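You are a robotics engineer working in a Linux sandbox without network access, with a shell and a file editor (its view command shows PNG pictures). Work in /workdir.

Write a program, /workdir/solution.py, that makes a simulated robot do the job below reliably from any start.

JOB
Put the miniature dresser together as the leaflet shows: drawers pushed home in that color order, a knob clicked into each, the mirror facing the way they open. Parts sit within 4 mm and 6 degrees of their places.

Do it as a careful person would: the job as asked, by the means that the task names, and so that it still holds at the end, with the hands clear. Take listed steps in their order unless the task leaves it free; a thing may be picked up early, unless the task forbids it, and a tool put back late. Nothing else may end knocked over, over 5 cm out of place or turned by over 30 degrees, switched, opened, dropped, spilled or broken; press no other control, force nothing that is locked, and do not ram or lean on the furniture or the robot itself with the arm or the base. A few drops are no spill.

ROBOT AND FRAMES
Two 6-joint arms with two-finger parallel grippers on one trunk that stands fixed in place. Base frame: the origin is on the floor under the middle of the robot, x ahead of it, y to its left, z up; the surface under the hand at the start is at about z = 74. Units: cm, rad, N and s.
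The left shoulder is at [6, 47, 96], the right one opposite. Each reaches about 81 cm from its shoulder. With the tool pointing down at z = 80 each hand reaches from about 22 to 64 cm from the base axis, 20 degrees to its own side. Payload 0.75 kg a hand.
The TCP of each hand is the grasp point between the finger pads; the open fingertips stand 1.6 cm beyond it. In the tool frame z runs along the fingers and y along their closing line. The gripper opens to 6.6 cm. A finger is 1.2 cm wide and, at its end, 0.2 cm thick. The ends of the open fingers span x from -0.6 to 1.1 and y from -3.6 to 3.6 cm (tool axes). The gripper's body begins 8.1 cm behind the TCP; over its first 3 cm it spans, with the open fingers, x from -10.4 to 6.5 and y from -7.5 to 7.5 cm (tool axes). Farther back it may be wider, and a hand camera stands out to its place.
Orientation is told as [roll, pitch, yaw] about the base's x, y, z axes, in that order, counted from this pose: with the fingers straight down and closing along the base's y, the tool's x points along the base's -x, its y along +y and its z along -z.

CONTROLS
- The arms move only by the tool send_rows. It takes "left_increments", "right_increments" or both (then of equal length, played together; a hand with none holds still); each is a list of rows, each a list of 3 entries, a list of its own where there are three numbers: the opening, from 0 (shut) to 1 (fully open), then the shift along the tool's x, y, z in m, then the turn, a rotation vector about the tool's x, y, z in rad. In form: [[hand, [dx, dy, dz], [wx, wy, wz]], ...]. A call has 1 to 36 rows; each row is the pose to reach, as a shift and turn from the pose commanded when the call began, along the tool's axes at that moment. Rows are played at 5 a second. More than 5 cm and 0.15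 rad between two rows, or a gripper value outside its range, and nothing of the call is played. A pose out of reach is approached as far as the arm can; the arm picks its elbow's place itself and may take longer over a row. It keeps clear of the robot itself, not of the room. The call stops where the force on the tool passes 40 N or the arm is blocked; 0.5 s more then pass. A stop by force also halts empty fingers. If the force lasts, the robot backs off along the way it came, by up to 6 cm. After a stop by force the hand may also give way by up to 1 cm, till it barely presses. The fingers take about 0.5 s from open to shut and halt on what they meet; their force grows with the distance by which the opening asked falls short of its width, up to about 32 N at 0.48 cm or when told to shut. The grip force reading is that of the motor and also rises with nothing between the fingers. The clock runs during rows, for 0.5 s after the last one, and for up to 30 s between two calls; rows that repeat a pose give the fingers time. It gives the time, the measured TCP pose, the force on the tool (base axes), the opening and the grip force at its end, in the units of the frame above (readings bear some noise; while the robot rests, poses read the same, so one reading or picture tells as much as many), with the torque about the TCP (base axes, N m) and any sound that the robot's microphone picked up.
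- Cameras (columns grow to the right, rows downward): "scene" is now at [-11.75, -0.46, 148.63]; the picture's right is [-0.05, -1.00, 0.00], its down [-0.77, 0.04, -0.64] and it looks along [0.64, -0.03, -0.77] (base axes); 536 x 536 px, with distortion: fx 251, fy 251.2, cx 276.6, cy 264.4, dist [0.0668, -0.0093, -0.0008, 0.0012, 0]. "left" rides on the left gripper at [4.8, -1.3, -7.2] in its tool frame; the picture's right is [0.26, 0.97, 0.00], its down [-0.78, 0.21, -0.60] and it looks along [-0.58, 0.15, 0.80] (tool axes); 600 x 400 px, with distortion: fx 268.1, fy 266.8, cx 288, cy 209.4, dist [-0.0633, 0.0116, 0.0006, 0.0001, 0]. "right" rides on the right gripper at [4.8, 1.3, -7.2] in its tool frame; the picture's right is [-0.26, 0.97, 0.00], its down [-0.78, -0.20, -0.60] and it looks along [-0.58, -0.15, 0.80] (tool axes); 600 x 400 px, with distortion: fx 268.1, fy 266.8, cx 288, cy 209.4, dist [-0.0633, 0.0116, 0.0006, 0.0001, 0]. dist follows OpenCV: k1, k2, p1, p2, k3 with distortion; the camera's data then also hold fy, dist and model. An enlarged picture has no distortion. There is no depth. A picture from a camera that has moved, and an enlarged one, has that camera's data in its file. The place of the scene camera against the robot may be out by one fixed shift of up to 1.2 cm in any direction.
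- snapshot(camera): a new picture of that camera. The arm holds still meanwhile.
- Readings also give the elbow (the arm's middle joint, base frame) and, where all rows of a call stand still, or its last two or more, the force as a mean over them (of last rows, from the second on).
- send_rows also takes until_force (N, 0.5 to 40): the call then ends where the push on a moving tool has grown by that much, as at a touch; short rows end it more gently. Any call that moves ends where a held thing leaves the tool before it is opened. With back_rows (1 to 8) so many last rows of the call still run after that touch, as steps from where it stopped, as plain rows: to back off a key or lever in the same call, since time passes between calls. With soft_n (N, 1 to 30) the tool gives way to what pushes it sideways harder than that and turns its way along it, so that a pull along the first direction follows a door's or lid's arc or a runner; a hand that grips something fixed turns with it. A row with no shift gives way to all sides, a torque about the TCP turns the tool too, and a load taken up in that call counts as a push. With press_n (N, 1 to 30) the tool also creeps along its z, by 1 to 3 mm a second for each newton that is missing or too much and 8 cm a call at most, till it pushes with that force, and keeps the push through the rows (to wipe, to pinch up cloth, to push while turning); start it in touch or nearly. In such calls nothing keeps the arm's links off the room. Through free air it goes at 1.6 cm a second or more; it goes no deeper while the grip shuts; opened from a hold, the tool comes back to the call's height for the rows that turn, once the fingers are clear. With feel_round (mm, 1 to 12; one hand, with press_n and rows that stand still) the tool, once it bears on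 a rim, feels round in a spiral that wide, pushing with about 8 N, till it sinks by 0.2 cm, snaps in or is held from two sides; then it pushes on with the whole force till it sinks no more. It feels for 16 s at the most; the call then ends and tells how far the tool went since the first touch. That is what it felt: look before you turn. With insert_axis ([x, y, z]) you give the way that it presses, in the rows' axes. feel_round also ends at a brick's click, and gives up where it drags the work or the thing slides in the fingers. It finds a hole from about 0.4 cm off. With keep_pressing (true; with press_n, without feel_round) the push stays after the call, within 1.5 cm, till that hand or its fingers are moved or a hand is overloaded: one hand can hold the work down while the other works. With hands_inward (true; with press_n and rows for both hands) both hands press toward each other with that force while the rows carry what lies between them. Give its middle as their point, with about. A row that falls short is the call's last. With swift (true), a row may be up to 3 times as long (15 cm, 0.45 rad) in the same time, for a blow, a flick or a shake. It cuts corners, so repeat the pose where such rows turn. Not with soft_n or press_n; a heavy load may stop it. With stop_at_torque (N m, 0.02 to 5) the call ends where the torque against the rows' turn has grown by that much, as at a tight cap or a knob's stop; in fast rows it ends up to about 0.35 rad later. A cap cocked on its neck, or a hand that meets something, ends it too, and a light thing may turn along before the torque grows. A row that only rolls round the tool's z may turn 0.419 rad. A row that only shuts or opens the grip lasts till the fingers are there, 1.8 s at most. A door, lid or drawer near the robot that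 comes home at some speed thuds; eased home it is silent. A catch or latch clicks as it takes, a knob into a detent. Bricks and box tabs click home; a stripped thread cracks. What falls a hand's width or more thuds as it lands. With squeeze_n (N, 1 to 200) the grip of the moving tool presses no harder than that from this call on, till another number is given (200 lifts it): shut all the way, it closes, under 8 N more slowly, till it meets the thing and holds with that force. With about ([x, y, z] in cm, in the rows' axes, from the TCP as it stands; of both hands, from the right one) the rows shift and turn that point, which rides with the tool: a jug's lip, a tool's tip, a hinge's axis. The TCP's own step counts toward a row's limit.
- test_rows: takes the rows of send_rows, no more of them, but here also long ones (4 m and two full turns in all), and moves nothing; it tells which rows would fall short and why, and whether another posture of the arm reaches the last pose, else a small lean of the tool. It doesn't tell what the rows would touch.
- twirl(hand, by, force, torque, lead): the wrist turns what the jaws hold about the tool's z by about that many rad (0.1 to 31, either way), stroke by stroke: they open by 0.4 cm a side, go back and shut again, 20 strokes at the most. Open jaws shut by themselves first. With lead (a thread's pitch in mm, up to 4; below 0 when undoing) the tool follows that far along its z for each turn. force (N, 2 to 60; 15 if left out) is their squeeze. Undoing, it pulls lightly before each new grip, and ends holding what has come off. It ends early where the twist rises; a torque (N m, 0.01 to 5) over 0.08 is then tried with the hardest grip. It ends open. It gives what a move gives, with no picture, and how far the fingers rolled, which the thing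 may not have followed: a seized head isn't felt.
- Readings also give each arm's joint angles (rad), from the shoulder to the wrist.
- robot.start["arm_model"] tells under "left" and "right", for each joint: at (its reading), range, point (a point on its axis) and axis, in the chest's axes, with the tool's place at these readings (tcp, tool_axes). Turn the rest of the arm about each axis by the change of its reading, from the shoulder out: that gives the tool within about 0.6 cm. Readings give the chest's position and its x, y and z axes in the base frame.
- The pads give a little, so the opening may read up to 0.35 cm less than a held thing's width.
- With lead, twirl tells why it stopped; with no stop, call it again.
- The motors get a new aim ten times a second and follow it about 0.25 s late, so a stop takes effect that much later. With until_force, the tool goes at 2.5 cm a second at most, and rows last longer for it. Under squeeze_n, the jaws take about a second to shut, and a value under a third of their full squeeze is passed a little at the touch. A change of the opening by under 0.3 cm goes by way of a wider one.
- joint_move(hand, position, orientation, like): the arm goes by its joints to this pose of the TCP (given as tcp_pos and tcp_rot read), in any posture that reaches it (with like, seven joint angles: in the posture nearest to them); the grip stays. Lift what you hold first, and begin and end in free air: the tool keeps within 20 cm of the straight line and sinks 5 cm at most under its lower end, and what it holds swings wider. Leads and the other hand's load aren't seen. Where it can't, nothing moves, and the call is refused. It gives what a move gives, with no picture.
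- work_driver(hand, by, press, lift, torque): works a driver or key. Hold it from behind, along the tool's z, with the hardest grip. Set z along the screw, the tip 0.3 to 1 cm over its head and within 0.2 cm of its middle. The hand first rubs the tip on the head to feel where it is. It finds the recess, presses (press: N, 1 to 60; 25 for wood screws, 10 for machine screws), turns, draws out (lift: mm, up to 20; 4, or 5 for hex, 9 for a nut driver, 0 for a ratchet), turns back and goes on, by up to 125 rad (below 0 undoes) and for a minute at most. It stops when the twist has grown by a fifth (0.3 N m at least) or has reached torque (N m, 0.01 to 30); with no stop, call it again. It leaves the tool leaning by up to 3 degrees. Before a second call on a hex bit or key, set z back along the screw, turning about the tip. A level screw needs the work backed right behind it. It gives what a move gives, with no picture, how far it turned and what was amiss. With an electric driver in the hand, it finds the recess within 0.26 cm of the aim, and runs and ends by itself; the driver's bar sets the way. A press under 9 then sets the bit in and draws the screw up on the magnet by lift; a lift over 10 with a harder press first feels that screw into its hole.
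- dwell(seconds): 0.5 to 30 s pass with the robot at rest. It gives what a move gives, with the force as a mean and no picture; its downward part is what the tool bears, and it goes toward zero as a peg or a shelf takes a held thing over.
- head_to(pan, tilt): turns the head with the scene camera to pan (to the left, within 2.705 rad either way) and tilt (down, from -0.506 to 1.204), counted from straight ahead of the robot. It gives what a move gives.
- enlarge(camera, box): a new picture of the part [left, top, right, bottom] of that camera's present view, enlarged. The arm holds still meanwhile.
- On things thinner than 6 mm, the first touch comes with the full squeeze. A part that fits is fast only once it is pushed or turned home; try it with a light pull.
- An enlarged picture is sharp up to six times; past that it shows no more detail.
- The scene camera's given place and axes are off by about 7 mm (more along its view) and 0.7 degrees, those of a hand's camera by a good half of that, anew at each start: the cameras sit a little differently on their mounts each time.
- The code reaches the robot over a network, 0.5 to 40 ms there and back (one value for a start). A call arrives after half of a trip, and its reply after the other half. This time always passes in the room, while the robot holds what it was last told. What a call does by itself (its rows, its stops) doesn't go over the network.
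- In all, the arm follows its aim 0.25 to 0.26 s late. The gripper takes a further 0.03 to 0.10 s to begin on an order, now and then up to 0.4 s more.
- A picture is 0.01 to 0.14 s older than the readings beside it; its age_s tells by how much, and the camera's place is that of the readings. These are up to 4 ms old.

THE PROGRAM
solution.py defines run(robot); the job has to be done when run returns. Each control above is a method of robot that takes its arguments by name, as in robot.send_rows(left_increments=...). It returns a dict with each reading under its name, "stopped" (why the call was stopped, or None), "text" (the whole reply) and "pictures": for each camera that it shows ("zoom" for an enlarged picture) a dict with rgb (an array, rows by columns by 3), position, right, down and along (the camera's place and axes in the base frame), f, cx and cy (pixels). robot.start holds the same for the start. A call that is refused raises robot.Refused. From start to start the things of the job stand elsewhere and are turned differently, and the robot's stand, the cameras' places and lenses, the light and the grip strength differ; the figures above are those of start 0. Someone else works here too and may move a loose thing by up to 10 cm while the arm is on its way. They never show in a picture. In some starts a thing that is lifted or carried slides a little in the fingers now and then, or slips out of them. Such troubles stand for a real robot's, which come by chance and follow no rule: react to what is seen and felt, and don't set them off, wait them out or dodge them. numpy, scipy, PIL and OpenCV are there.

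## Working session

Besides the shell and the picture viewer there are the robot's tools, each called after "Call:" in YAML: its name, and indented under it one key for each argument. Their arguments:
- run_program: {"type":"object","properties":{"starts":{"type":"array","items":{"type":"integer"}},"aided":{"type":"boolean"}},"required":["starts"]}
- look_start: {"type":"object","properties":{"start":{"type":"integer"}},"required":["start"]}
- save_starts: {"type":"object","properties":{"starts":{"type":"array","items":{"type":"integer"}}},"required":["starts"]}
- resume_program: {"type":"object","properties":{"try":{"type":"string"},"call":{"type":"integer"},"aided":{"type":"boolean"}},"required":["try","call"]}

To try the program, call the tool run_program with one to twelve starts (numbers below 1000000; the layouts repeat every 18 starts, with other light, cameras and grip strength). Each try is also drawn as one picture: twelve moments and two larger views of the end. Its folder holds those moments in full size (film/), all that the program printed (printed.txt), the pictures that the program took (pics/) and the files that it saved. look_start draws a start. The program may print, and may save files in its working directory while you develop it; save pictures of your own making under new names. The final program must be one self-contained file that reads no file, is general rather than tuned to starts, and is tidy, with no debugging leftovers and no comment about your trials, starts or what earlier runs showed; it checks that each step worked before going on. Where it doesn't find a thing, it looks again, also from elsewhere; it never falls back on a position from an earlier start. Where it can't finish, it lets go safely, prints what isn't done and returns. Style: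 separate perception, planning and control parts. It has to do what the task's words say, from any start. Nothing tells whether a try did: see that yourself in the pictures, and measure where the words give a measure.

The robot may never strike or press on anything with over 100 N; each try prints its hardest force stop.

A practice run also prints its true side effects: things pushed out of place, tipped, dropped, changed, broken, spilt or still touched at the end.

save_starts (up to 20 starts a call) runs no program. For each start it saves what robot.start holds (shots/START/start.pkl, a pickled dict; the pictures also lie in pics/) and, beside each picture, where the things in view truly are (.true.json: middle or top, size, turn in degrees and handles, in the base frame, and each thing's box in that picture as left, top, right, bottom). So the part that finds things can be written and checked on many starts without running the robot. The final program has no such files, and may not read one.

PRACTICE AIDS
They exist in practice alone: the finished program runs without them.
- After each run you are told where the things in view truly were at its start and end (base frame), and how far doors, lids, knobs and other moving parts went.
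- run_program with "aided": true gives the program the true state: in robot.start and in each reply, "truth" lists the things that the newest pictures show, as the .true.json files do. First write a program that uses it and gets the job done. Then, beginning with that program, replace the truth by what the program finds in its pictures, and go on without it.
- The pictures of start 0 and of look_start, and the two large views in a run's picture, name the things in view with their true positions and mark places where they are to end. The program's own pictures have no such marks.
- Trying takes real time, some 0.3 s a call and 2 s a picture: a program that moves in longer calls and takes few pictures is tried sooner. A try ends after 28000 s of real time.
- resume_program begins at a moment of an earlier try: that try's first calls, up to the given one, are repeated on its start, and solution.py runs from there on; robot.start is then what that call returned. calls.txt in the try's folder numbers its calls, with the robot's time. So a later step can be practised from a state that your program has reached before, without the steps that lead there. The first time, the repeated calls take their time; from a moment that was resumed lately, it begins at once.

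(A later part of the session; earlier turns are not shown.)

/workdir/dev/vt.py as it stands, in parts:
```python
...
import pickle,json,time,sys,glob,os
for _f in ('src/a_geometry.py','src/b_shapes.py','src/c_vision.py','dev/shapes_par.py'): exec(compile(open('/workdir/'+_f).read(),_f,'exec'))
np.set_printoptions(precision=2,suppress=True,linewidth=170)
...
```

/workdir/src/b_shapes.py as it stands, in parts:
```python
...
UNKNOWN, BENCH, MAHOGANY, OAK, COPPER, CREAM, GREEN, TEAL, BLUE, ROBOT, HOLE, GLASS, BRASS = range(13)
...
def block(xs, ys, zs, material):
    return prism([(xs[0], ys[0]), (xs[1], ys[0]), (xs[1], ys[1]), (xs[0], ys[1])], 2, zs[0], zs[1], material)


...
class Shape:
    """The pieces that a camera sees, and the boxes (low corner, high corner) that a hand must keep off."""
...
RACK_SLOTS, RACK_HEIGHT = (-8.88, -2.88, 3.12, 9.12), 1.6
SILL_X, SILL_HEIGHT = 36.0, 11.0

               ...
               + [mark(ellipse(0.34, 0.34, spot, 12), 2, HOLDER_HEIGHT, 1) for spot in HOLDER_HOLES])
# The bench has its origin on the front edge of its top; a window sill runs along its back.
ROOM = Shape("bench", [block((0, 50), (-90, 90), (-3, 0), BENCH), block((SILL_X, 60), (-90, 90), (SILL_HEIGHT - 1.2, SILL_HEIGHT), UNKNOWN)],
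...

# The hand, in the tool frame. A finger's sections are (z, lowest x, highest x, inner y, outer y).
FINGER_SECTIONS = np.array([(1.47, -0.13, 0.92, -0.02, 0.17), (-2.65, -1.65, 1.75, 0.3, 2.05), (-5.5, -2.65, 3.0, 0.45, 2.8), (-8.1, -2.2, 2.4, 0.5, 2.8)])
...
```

View /workdir/start0/pics/000_scene.png

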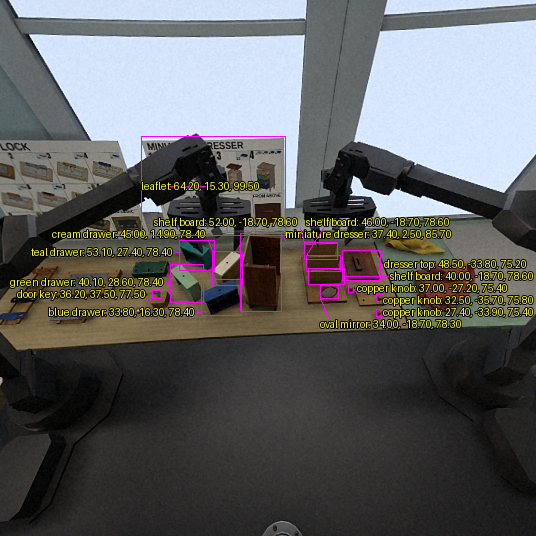

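```bash
cd /workdir; python dev/maps.py; cp v/a.png v/maps.png; python - <<'E'
import pickle,cv2,numpy as np
ims=[]
for s in (1,6):
    d=pickle.load(open(f'runs/006_start{s}/survey.pkl','rb'))
    print(d['full']['rgb'].shape,[ (t['rgb'].shape,round(t['f']),round(t['cx']),round(t['cy'])) for t in d['tiles']])
    ims.append(np.hstack([t['rgb'][...,::-1] for t in d['tiles']]))
cv2.imwrite('v/b.png',np.vstack(ims))
E
cat dev/e5.py
```

```text
(536, 536, 3) [((536, 536, 3), 1158, 672, 265), ((536, 536, 3), 1158, 378, 265), ((536, 536, 3), 1158, 82, 265), ((536, 536, 3), 1161, -210, 265)]
(536, 536, 3) [((536, 536, 3), 964, 603, 265), ((536, 536, 3), 964, 356, 265), ((536, 536, 3), 965, 113, 265), ((536, 536, 3), 965, -132, 265)]
def run(robot):
    log=[]; R=Arm(robot,'right',log); L=Arm(robot,'left',log); shots=[]
    def keep(tag,pic,A): shots.append(dict(tag=tag,pic=pic,side=A.side,pose=A.pose(),q=A.q(),cmd=A.cmd.copy(),w=A.last[A.side+'_gripper_width']))
    L.go(T(R0,[26,40,110]),step=4); R.go(T(R0,[26,-20,112]),step=4)
    robot.head_to(pan=0.0,tilt=0.9)
    p=robot.snapshot(camera='scene')['pictures']['scene']
    a=p['along']; rt=p['right']; dn=p['down']; c=p['position']+a*45+rt*10
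    # gripper portraits
    for tag,z,x,op in (('back',-rt,-dn,1),('side',-rt,a,1),('side0',-rt,a,0),('side2',-rt,-a,0.3)):
        try: R.jm(T(tool(z,x),c-rt*8))
        except Exception as e: print(tag,e); continue
        R.rows([R.cmd]*3,opening=op)
        keep(tag,zoom(robot,'scene',p,c+rt*1,85),R)
        keep(tag+'z',zoom(robot,'scene',p,c-rt*4.5,45),R)
        keep(tag+'h',robot.snapshot(camera='right')['pictures']['right'],R)
    R.rows([R.cmd]*3,opening=1)
    # hand views of the parts from many postures
    rng=np.random.default_rng(0)
    for A,O,ys,tgt in ((R,L,-1,np.array([45,-15,82.])),(L,R,1,np.array([45,12,82.]))):
        A.jm(T(R0,[30,20*ys,108]))
        n=0
        while n<14:
            pos=np.array([rng.uniform(24,42),ys*rng.uniform(3,34),rng.uniform(98,106)])
            d=tgt-pos; d/=np.linalg.norm(d); d=d+rng.normal(size=3)*.15; d/=np.linalg.norm(d)
            x=rng.normal(size=3); x-=d*(x@d); x/=np.linalg.norm(x)
            z=d*np.cos(.35)+x*np.sin(.35)
            if z[2]>-.55: continue
            try: A.jm(T(tool(z,x),pos))
            except Exception as e: continue
            n+=1
            robot.dwell(seconds=.5); A.last=robot.dwell(seconds=.5)
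            keep('view',robot.snapshot(camera=A.side)['pictures'][A.side],A)
        A.jm(T(R0,[26,40*ys,110]))
    pickle.dump(dict(shots=shots,log=log),open('log.pkl','wb'))
```

View /workdir/v/maps.png

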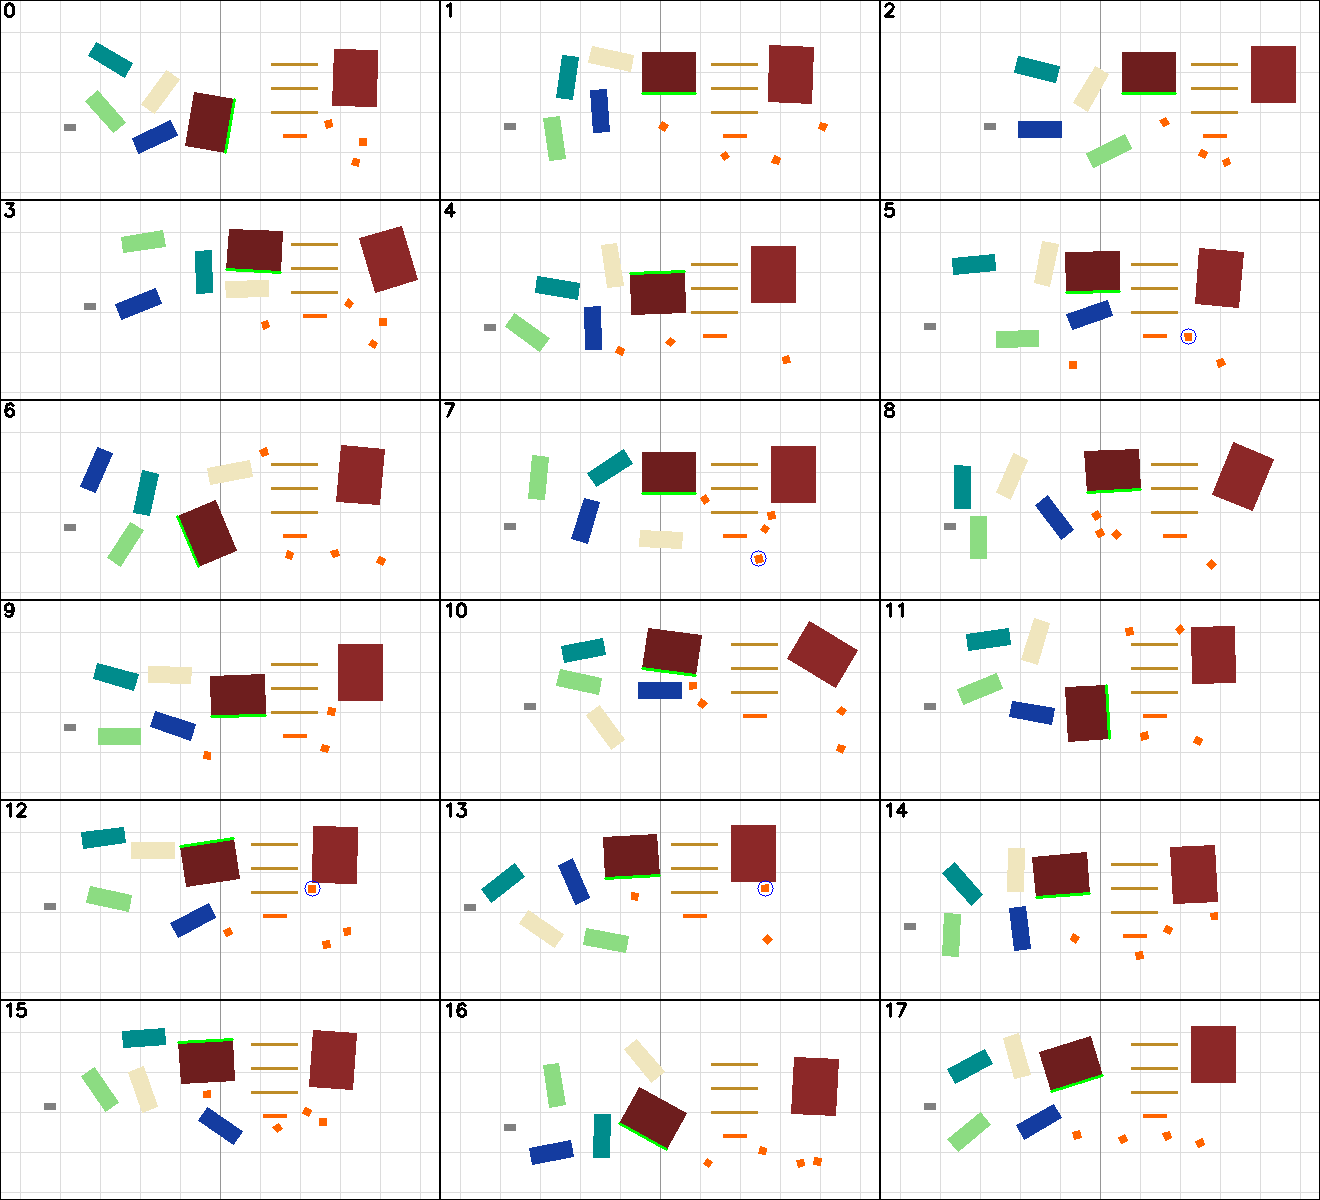

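View /workdir/v/b.png

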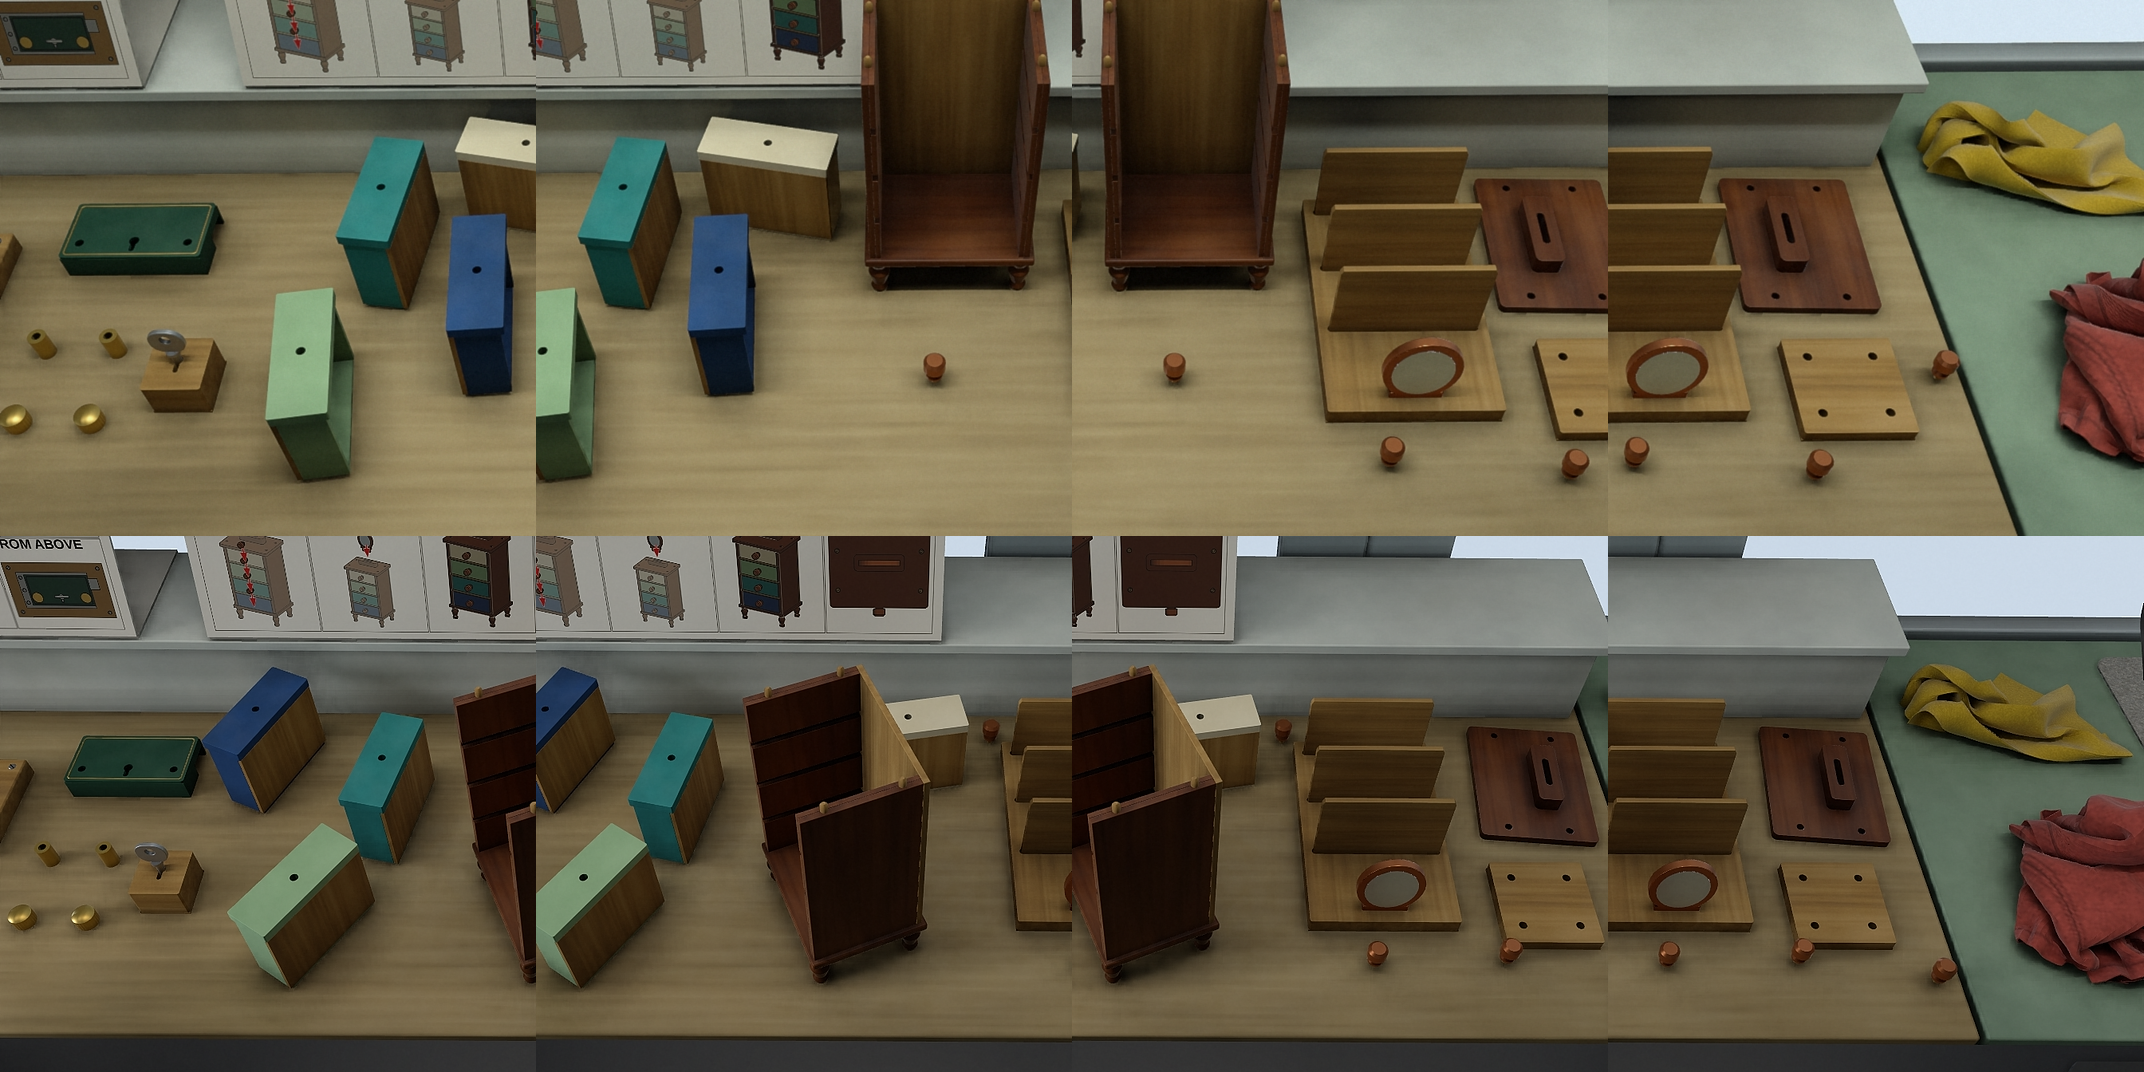

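```bash
cd /workdir; cat dev/t4.py; python - <<'E'
import pickle,numpy as np
np.set_printoptions(precision=2,suppress=True,linewidth=170)
D=pickle.load(open('/workdir/dev/colours.pkl','rb'))
print(len(D),D[0].shape,D[-1].shape)
names='UNKNOWN BENCH MAHOGANY OAK COPPER CREAM GREEN TEAL BLUE ROBOT HOLE GLASS BRASS'.split()
rng=np.random.default_rng(0)
for part,tag in ((D[:9],'scene'),(D[9:],'hand')):
    A=np.vstack(part); print(tag)
    for m in range(1,13):
        a=A[A[:,3]==m][:,:3]
        if len(a)<100: continue
        a=a[rng.integers(0,len(a),20000)]
        L=np.log(a+8); b=L.mean(1); c=np.c_[L[:,0]-L[:,1],L[:,1]-L[:,2]]
        qs=np.percentile(b,[2,20,40,60,80,98]); out=[]
        for lo,hi in zip(qs,qs[1:]):
            k=(b>=lo)&(b<=hi); med=np.median(c[k],0); sd=np.percentile(abs(c[k]-med),80,axis=0)/1.28
            out.append('%.2f:(%.2f,%.2f|%.2f,%.2f)'%(np.median(b[k]),*med,*sd))
        print(' ',names[m][:5],'%.1f-%.1f'%(qs[0],qs[-1]),' '.join(out))
E
```

```text
exec(open('/workdir/dev/vt.py').read())
S=S0; out=[]
def collect(v,sc,c,step):
    W,H=v.size; g=np.stack(np.meshgrid(np.arange(4,W-4,step),np.arange(4,H-4,step)),-1).astype(float); n=g.shape[:2]; eye=v.camera.world[:3,3]; r=v.rays(g.reshape(-1,2))
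    dist,own,mat,nor=cast(eye,r,sc); P=eye+r*dist[:,None]
    mat[(mat==BENCH)&((abs(P[:,0]-c[0]-5)>15)|(abs(P[:,1]-c[1]-15)>35))]=0
    m=mat.reshape(n).astype(np.uint8); k=np.ones((3,3),np.uint8); ok=(cv2.erode(m,k)==cv2.dilate(m,k))&(m>0)
    return np.c_[v.sample(g)[ok],m[ok]]
for s in range(9):
    d=pickle.load(open(f'runs/006_start{s}/survey.pkl','rb')); B=from_truth(tr_of(s),S); sc=B+[Frame(np.eye(4),None,S['bench'])]
    cam=Frame(campose(d['full'])); V=[View(p,cam) for p in d['tiles']]; c=[b for b in B if b.name=='mirror'][0].world[:3,3]
    F=Fit(V,B,[Freedom(cam,1,.7)],sc).run((40,20,8)); Cs=[collect(v,sc,c,2) for v in V]
    if s<2: print('tiles',[np.median(C[C[:,3]==1,:3],0).round().tolist() for C in Cs if (C[:,3]==1).any()])
    out.append(np.vstack(Cs)); room=Frame(shift(c[0]-13,0,74),None,ROOM)
    for k,pc in enumerate(ROOM.pieces):
        room=Frame(shift(c[0]-13,0,74),None,Shape('r',[pc])); f=Fit(V,[room],[Freedom(room,(1,0,.5*k),0)],sc[:-1]).run((24,10)); print(s,k,room.world[[0,2],3]-(c[0],74),round(f.match()[0],2),end=' ')
    print()
for r in pickle.load(open('dev/handerr.pkl','rb')):
    if r['match'][0]<.75: continue
    B=from_truth(tr_of(r['start']),S); tool=Frame(r['true'],None,simple_hand()); sc=B+[Frame(np.eye(4),None,S['bench']),tool]; c=[b for b in B if b.name=='mirror'][0].world[:3,3]
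    C=collect(View(r['pic'],Frame(r['mount'],tool)),sc,c,2)
    if (C[:,3]==1).sum()>300: out.append(C); print(r['start'],r['side'][0],np.median(C[C[:,3]==1,:3],0).round().astype(int),end=' ')
pickle.dump(out,open('dev/colours.pkl','wb'))
55 (129375, 4) (32437, 4)
scene
  BENCH 4.0-5.1 4.49:(0.14,0.33|0.02,0.04) 4.65:(0.13,0.32|0.02,0.05) 4.74:(0.13,0.31|0.02,0.05) 4.83:(0.11,0.28|0.03,0.04) 4.94:(0.12,0.31|0.03,0.06)
  MAHOG 2.7-4.3 2.94:(0.60,0.42|0.11,0.11) 3.28:(0.60,0.51|0.06,0.13) 3.64:(0.54,0.44|0.08,0.13) 3.99:(0.45,0.32|0.07,0.12) 4.18:(0.41,0.28|0.05,0.08)
  OAK 3.1-4.8 3.48:(0.38,0.70|0.04,0.08) 3.74:(0.36,0.73|0.04,0.07) 3.90:(0.34,0.72|0.04,0.07) 4.17:(0.28,0.65|0.04,0.11) 4.61:(0.23,0.48|0.03,0.06)
  COPPE 3.3-4.7 3.59:(0.71,0.84|0.05,0.11) 3.74:(0.64,0.77|0.04,0.09) 3.96:(0.58,0.64|0.05,0.11) 4.34:(0.48,0.48|0.05,0.08) 4.55:(0.43,0.42|0.03,0.05)
  CREAM 3.6-5.5 4.51:(0.09,0.27|0.03,0.04) 4.94:(0.06,0.22|0.02,0.06) 5.18:(0.05,0.16|0.01,0.03) 5.27:(0.08,0.15|0.04,0.02) 5.32:(0.05,0.11|0.02,0.09)
  GREEN 2.8-5.2 3.79:(-0.21,0.43|0.05,0.10) 4.33:(-0.20,0.35|0.04,0.07) 4.91:(-0.19,0.25|0.01,0.02) 4.99:(-0.19,0.27|0.02,0.05) 5.09:(-0.18,0.21|0.02,0.05)
  TEAL 2.5-4.8 3.28:(-0.85,0.08|0.19,0.07) 3.81:(-0.94,0.07|0.11,0.08) 4.40:(-0.86,0.02|0.06,0.05) 4.52:(-0.82,0.03|0.05,0.04) 4.64:(-0.80,0.04|0.05,0.05)
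  BLUE 2.4-4.6 2.85:(-0.28,-0.35|0.13,0.10) 3.48:(-0.43,-0.39|0.08,0.06) 4.25:(-0.44,-0.41|0.04,0.04) 4.36:(-0.41,-0.40|0.04,0.03) 4.46:(-0.42,-0.41|0.03,0.05)
  HOLE 2.3-3.3 2.41:(0.42,0.13|0.09,0.06) 2.51:(0.43,0.15|0.12,0.08) 2.60:(0.44,0.17|0.10,0.11) 2.73:(0.41,0.18|0.08,0.25) 3.02:(0.36,0.49|0.09,0.29)
  GLASS 4.3-4.8 4.42:(0.07,0.22|0.03,0.04) 4.51:(0.08,0.24|0.02,0.04) 4.54:(0.06,0.25|0.02,0.04) 4.57:(0.04,0.20|0.02,0.05) 4.60:(0.07,0.19|0.04,0.10)
hand
  BENCH 4.0-5.0 4.48:(0.16,0.34|0.03,0.05) 4.69:(0.15,0.32|0.03,0.06) 4.81:(0.14,0.32|0.03,0.07) 4.88:(0.14,0.32|0.03,0.08) 4.96:(0.15,0.32|0.01,0.01)
  MAHOG 2.6-4.4 3.02:(0.69,0.49|0.09,0.15) 3.32:(0.62,0.57|0.06,0.12) 3.58:(0.55,0.47|0.07,0.12) 3.86:(0.47,0.35|0.07,0.10) 4.22:(0.45,0.33|0.06,0.10)
  OAK 3.2-4.9 3.57:(0.40,0.74|0.03,0.07) 3.82:(0.38,0.74|0.03,0.05) 3.99:(0.35,0.71|0.04,0.11) 4.39:(0.27,0.51|0.02,0.04) 4.69:(0.25,0.49|0.01,0.03)
  COPPE 3.5-5.1 3.68:(0.68,0.81|0.04,0.10) 3.94:(0.61,0.73|0.04,0.10) 4.16:(0.54,0.60|0.04,0.09) 4.43:(0.50,0.50|0.03,0.06) 4.95:(0.46,0.45|0.03,0.04)
  CREAM 4.0-5.4 4.62:(0.11,0.23|0.05,0.07) 5.07:(0.07,0.16|0.02,0.02) 5.19:(0.07,0.18|0.04,0.08) 5.24:(0.06,0.18|0.04,0.08) 5.34:(0.02,0.07|0.01,0.01)
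  GREEN 3.7-5.1 4.51:(-0.19,0.31|0.03,0.09) 4.88:(-0.17,0.27|0.03,0.07) 4.99:(-0.17,0.27|0.04,0.07) 5.04:(-0.17,0.26|0.03,0.07) 5.09:(-0.16,0.27|0.01,0.01)
  TEAL 3.5-4.7 3.77:(-0.93,0.11|0.07,0.06) 4.43:(-0.81,0.05|0.06,0.07) 4.52:(-0.81,-0.05|0.05,0.08) 4.57:(-0.78,0.05|0.04,0.08) 4.65:(-0.76,0.05|0.04,0.01)
  BLUE 2.7-4.5 3.34:(-0.39,-0.41|0.08,0.08) 4.25:(-0.42,-0.39|0.04,0.08) 4.35:(-0.44,-0.47|0.04,0.09) 4.42:(-0.42,-0.38|0.04,0.08) 4.48:(-0.40,-0.36|0.04,0.09)
  ROBOT 2.5-5.5 2.78:(0.04,0.07|0.07,0.10) 3.22:(0.03,0.06|0.06,0.10) 3.56:(0.01,0.01|0.05,0.08) 3.99:(0.00,0.02|0.09,0.16) 4.83:(0.04,0.09|0.09,0.18)
  HOLE 2.3-4.5 2.51:(0.60,0.16|0.14,0.10) 2.82:(0.53,0.21|0.08,0.11) 3.03:(0.34,0.17|0.10,0.07) 3.18:(0.27,0.13|0.17,0.10) 3.80:(0.22,0.39|0.24,0.19)
  GLASS 4.2-4.7 4.32:(0.14,0.28|0.02,0.02) 4.54:(0.12,0.27|0.02,0.03) 4.57:(0.11,0.26|0.03,0.03) 4.61:(0.11,0.28|0.02,0.04) 4.67:(0.11,0.29|0.02,0.02)
```

```bash
cd /workdir; python - <<'E'
import pickle,numpy as np
D=pickle.load(open('/workdir/dev/colours.pkl','rb'))
names='UNKNOWN BENCH MAHOGANY OAK COPPER CREAM GREEN TEAL BLUE ROBOT HOLE GLASS BRASS'.split()
rng=np.random.default_rng(0)
N=[]
for a in D:
    a=a.copy(); m=np.median(a[a[:,3]==1,:3],0); a[:,:3]*=np.array([170,152,105])/m; N.append(a)
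A=np.vstack(N)
for m in range(1,13):
    a=A[A[:,3]==m][:,:3]
    if len(a)<100: continue
    a=a[rng.integers(0,len(a),30000)]
    L=np.log(a+8); b=L.mean(1); c=np.c_[L[:,0]-L[:,1],L[:,1]-L[:,2]]
    qs=np.percentile(b,[.5,8,25,50,75,92,99.5]); out=[]
    for lo,hi in zip(qs,qs[1:]):
        k=(b>=lo)&(b<=hi); med=np.median(c[k],0); sd=np.percentile(abs(c[k]-med),80,axis=0)/1.28
        out.append('%.2f:(%.2f,%.2f|%.2f,%.2f)'%(np.median(b[k]),*med,*sd))
    print(' ',names[m][:5],'%.1f-%.1f'%(qs[0],qs[-1]),' '.join(out))
pickle.dump(A[::7],open('/workdir/dev/colours_n.pkl','wb'))
E
```

```text
  BENCH 3.1-5.1 4.53:(0.13,0.40|0.02,0.03) 4.83:(0.11,0.36|0.01,0.02) 4.96:(0.11,0.35|0.01,0.01) 5.02:(0.11,0.35|0.01,0.01) 5.07:(0.10,0.34|0.01,0.01) 5.10:(0.10,0.33|0.01,0.01)
  MAHOG 2.6-4.6 2.94:(0.73,0.45|0.13,0.15) 3.27:(0.64,0.59|0.10,0.14) 3.55:(0.59,0.59|0.07,0.13) 4.02:(0.48,0.44|0.08,0.12) 4.33:(0.42,0.35|0.05,0.10) 4.48:(0.38,0.30|0.05,0.08)
  OAK 3.0-5.1 3.42:(0.39,0.74|0.04,0.10) 3.81:(0.36,0.80|0.03,0.07) 4.00:(0.34,0.79|0.03,0.06) 4.34:(0.28,0.70|0.04,0.12) 4.77:(0.22,0.54|0.01,0.03) 4.94:(0.20,0.51|0.01,0.03)
  COPPE 3.3-5.3 3.68:(0.74,0.96|0.06,0.12) 3.86:(0.68,0.92|0.04,0.08) 4.04:(0.60,0.77|0.05,0.10) 4.43:(0.49,0.57|0.05,0.08) 4.75:(0.43,0.49|0.03,0.05) 5.00:(0.41,0.46|0.03,0.04)
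  CREAM 3.3-5.6 4.31:(0.08,0.31|0.04,0.05) 4.89:(0.06,0.27|0.02,0.04) 5.38:(0.03,0.21|0.01,0.02) 5.47:(0.03,0.20|0.01,0.01) 5.53:(0.02,0.19|0.00,0.01) 5.55:(0.02,0.18|0.00,0.01)
  GREEN 2.6-5.4 3.59:(-0.26,0.46|0.06,0.11) 4.31:(-0.22,0.42|0.03,0.06) 5.09:(-0.20,0.31|0.02,0.03) 5.22:(-0.20,0.29|0.01,0.01) 5.27:(-0.21,0.28|0.01,0.02) 5.37:(-0.22,0.27|0.01,0.01)
  TEAL 2.4-5.0 2.98:(-0.82,0.11|0.25,0.09) 3.85:(-1.00,0.15|0.12,0.05) 4.55:(-0.90,0.07|0.10,0.04) 4.75:(-0.85,0.07|0.05,0.01) 4.82:(-0.82,0.07|0.06,0.02) 4.90:(-0.86,0.04|0.06,0.02)
  BLUE 2.3-4.7 2.69:(-0.22,-0.33|0.11,0.11) 3.43:(-0.44,-0.39|0.08,0.08) 4.44:(-0.47,-0.37|0.06,0.05) 4.57:(-0.46,-0.36|0.03,0.03) 4.62:(-0.45,-0.36|0.04,0.04) 4.67:(-0.44,-0.36|0.03,0.03)
  ROBOT 2.4-5.8 2.67:(0.00,0.07|0.07,0.09) 3.05:(0.02,0.12|0.07,0.11) 3.51:(-0.01,0.06|0.05,0.08) 3.97:(-0.03,0.04|0.05,0.08) 4.83:(0.05,0.22|0.11,0.14) 5.35:(-0.04,0.10|0.04,0.06)
  HOLE 2.3-4.7 2.44:(0.53,0.15|0.11,0.09) 2.56:(0.52,0.21|0.10,0.09) 2.69:(0.50,0.21|0.13,0.11) 2.91:(0.43,0.24|0.10,0.35) 3.23:(0.33,0.25|0.20,0.38) 3.82:(0.14,0.41|0.19,0.16)
  GLASS 4.6-4.9 4.65:(0.08,0.33|0.02,0.02) 4.69:(0.06,0.30|0.01,0.02) 4.72:(0.06,0.30|0.01,0.02) 4.77:(0.05,0.28|0.01,0.02) 4.83:(0.03,0.22|0.01,0.02) 4.90:(0.01,0.20|0.01,0.01)
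```

```bash
cd /workdir; python - <<'E'
import re
s=open('src/b_shapes.py').read()
old=s[s.index('# The bench has its origin'):s.index('# The hand, in the tool frame')]
new='''WORKTOP = Shape("bench", [block((16, 70), (-90, 90), (-3, 0), BENCH)], [((16, -120, -10), (90, 120, 0))])
# The window sill has its origin on the bench under its lip; leaflets lean on it, left of the rack.
SILL = Shape("sill", [block((0, 16), (-100, 22), (SILL_HEIGHT - 1.2, SILL_HEIGHT), UNKNOWN)],
             [((0, -120, SILL_HEIGHT - 1.2), (30, 120, SILL_HEIGHT)), ((2, -120, 0), (30, 120, SILL_HEIGHT)),
              ((1, 10, SILL_HEIGHT), (30, 120, 22)), ((4, 10, 22), (30, 120, 42))])

'''
s=s.replace(old,new).replace('SILL_X, SILL_HEIGHT = 36.0, 11.0','SILL_BEHIND_RACK, SILL_HEIGHT = 14.6, 11.0')
open('src/b_shapes.py','w').write(s)
E
grep -h -i -A12 '"leaflet' shots/{0,3,8}/pics/000_scene.true.json | tr -d ' \n' | cut -c1-900; echo; python - <<'E'
import json,glob
for s in (0,3,8,13):
    for t in json.load(open(f'/workdir/shots/{s}/pics/000_scene.true.json'))['things']:
        if 'leaf' in t['name'] or 'mirror' in t['name'] or 'key' in t['name']: print(s,t)
E
```

```text
{"time_s":0.0,"things":[{"name":"miniaturedresser","centre":[37.4,2.5,85.7],"size":[13.4,10.2,23.4],"yaw":-9.0,"tilt":0,"foot_top_z":[74.0,97.3],"box":[240,233,281,311]},{"name":"shelfboard","centre":[40.0,-18.7,78.6],"size":[11.5,8.9,0.5],"yaw":-90.0,"tilt":90,"foot_top_z":[74.2,83.1],"box":[308,268,344,284]},{"name":"shelfboard","centre":[46.0,-18.7,78.6],"size":[11.5,8.9,0.5],"yaw":-90.0,"tilt":90,"foot_top_z":[74.2,83.1],"box":[306,255,340,271]},{"name":"shelfboard","centre":[52.0,-18.7,78.6],"size":[11.5,8.9,0.5],"yaw":-90.0,"tilt":90,"foot_top_z":[74.2,83.1],"box":[304,242,337,259]},{"name":"dressertop","centre":[48.5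,-33.8,75.2],"size":[14.0,10.9,2.4],"yaw":-2.0,"tilt":0,"foot_top_z":[74.0,76.4],"box":[342,250,380,280]},{"name":"ovalmirror","centre":[34.0,-18.7,78.3],"size":[5.8,0.8,8.1],"yaw":-90.0,"tilt":0,"foot_top_z":[74.3,82.4],"box":[320,285,338,298]},{"name":"bluedrawer","c

0 {'name': 'oval mirror', 'centre': [34.0, -18.7, 78.3], 'size': [5.8, 0.8, 8.1], 'yaw': -90.0, 'tilt': 0, 'foot_top_z': [74.3, 82.4], 'box': [320, 285, 338, 298]}
0 {'name': 'leaflet', 'centre': [64.2, 15.3, 99.5], 'size': [42.0, 13.6, 29.0], 'yaw': -90.0, 'tilt': 0, 'foot_top_z': [85.0, 114.0], 'box': [141, 136, 285, 235]}
0 {'name': 'door key', 'centre': [36.2, 37.5, 77.5], 'size': [2.6, 1.5, 6.7], 'yaw': -90.0, 'tilt': 0, 'foot_top_z': [74.2, 80.9], 'box': [152, 290, 161, 298]}
3 {'name': 'oval mirror', 'centre': [39.0, -23.7, 78.3], 'size': [5.8, 0.8, 8.1], 'yaw': -90.0, 'tilt': 0, 'foot_top_z': [74.3, 82.4], 'box': [320, 242, 336, 254]}
3 {'name': 'door key', 'centre': [41.3, 32.5, 77.5], 'size': [2.6, 1.5, 6.7], 'yaw': -90.0, 'tilt': 0, 'foot_top_z': [74.2, 80.9], 'box': [176, 249, 184, 256]}
3 {'name': 'leaflet', 'centre': [69.2, 10.3, 99.5], 'size': [42.0, 13.6, 29.0], 'yaw': -90.0, 'tilt': 0, 'foot_top_z': [85.0, 114.0], 'box': [157, 102, 290, 202]}
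8 {'name': 'oval mirror', 'centre': [34.0, -18.7, 78.3], 'size': [5.8, 0.8, 8.1], 'yaw': -90.0, 'tilt': 0, 'foot_top_z': [74.3, 82.4], 'box': [315, 311, 333, 324]}
8 {'name': 'leaflet', 'centre': [64.2, 15.3, 99.5], 'size': [42.0, 13.6, 29.0], 'yaw': -90.0, 'tilt': 0, 'foot_top_z': [85.0, 114.0], 'box': [150, 173, 282, 260]}
8 {'name': 'door key', 'centre': [36.3, 37.5, 77.5], 'size': [2.6, 1.5, 6.7], 'yaw': -90.0, 'tilt': 0, 'foot_top_z': [74.2, 80.9], 'box': [152, 313, 161, 321]}
13 {'name': 'oval mirror', 'centre': [39.0, -8.7, 78.3], 'size': [5.8, 0.8, 8.1], 'yaw': -90.0, 'tilt': 0, 'foot_top_z': [74.3, 82.4], 'box': [301, 311, 318, 324]}
13 {'name': 'leaflet', 'centre': [69.1, 25.3, 99.5], 'size': [42.0, 13.6, 29.0], 'yaw': -90.0, 'tilt': 0, 'foot_top_z': [85.0, 114.0], 'box': [162, 175, 278, 257]}
13 {'name': 'door key', 'centre': [41.2, 47.5, 77.5], 'size': [2.6, 1.5, 6.7], 'yaw': -90.0, 'tilt': 0, 'foot_top_z': [74.2, 80.9], 'box': [149, 301, 157, 309]}
```

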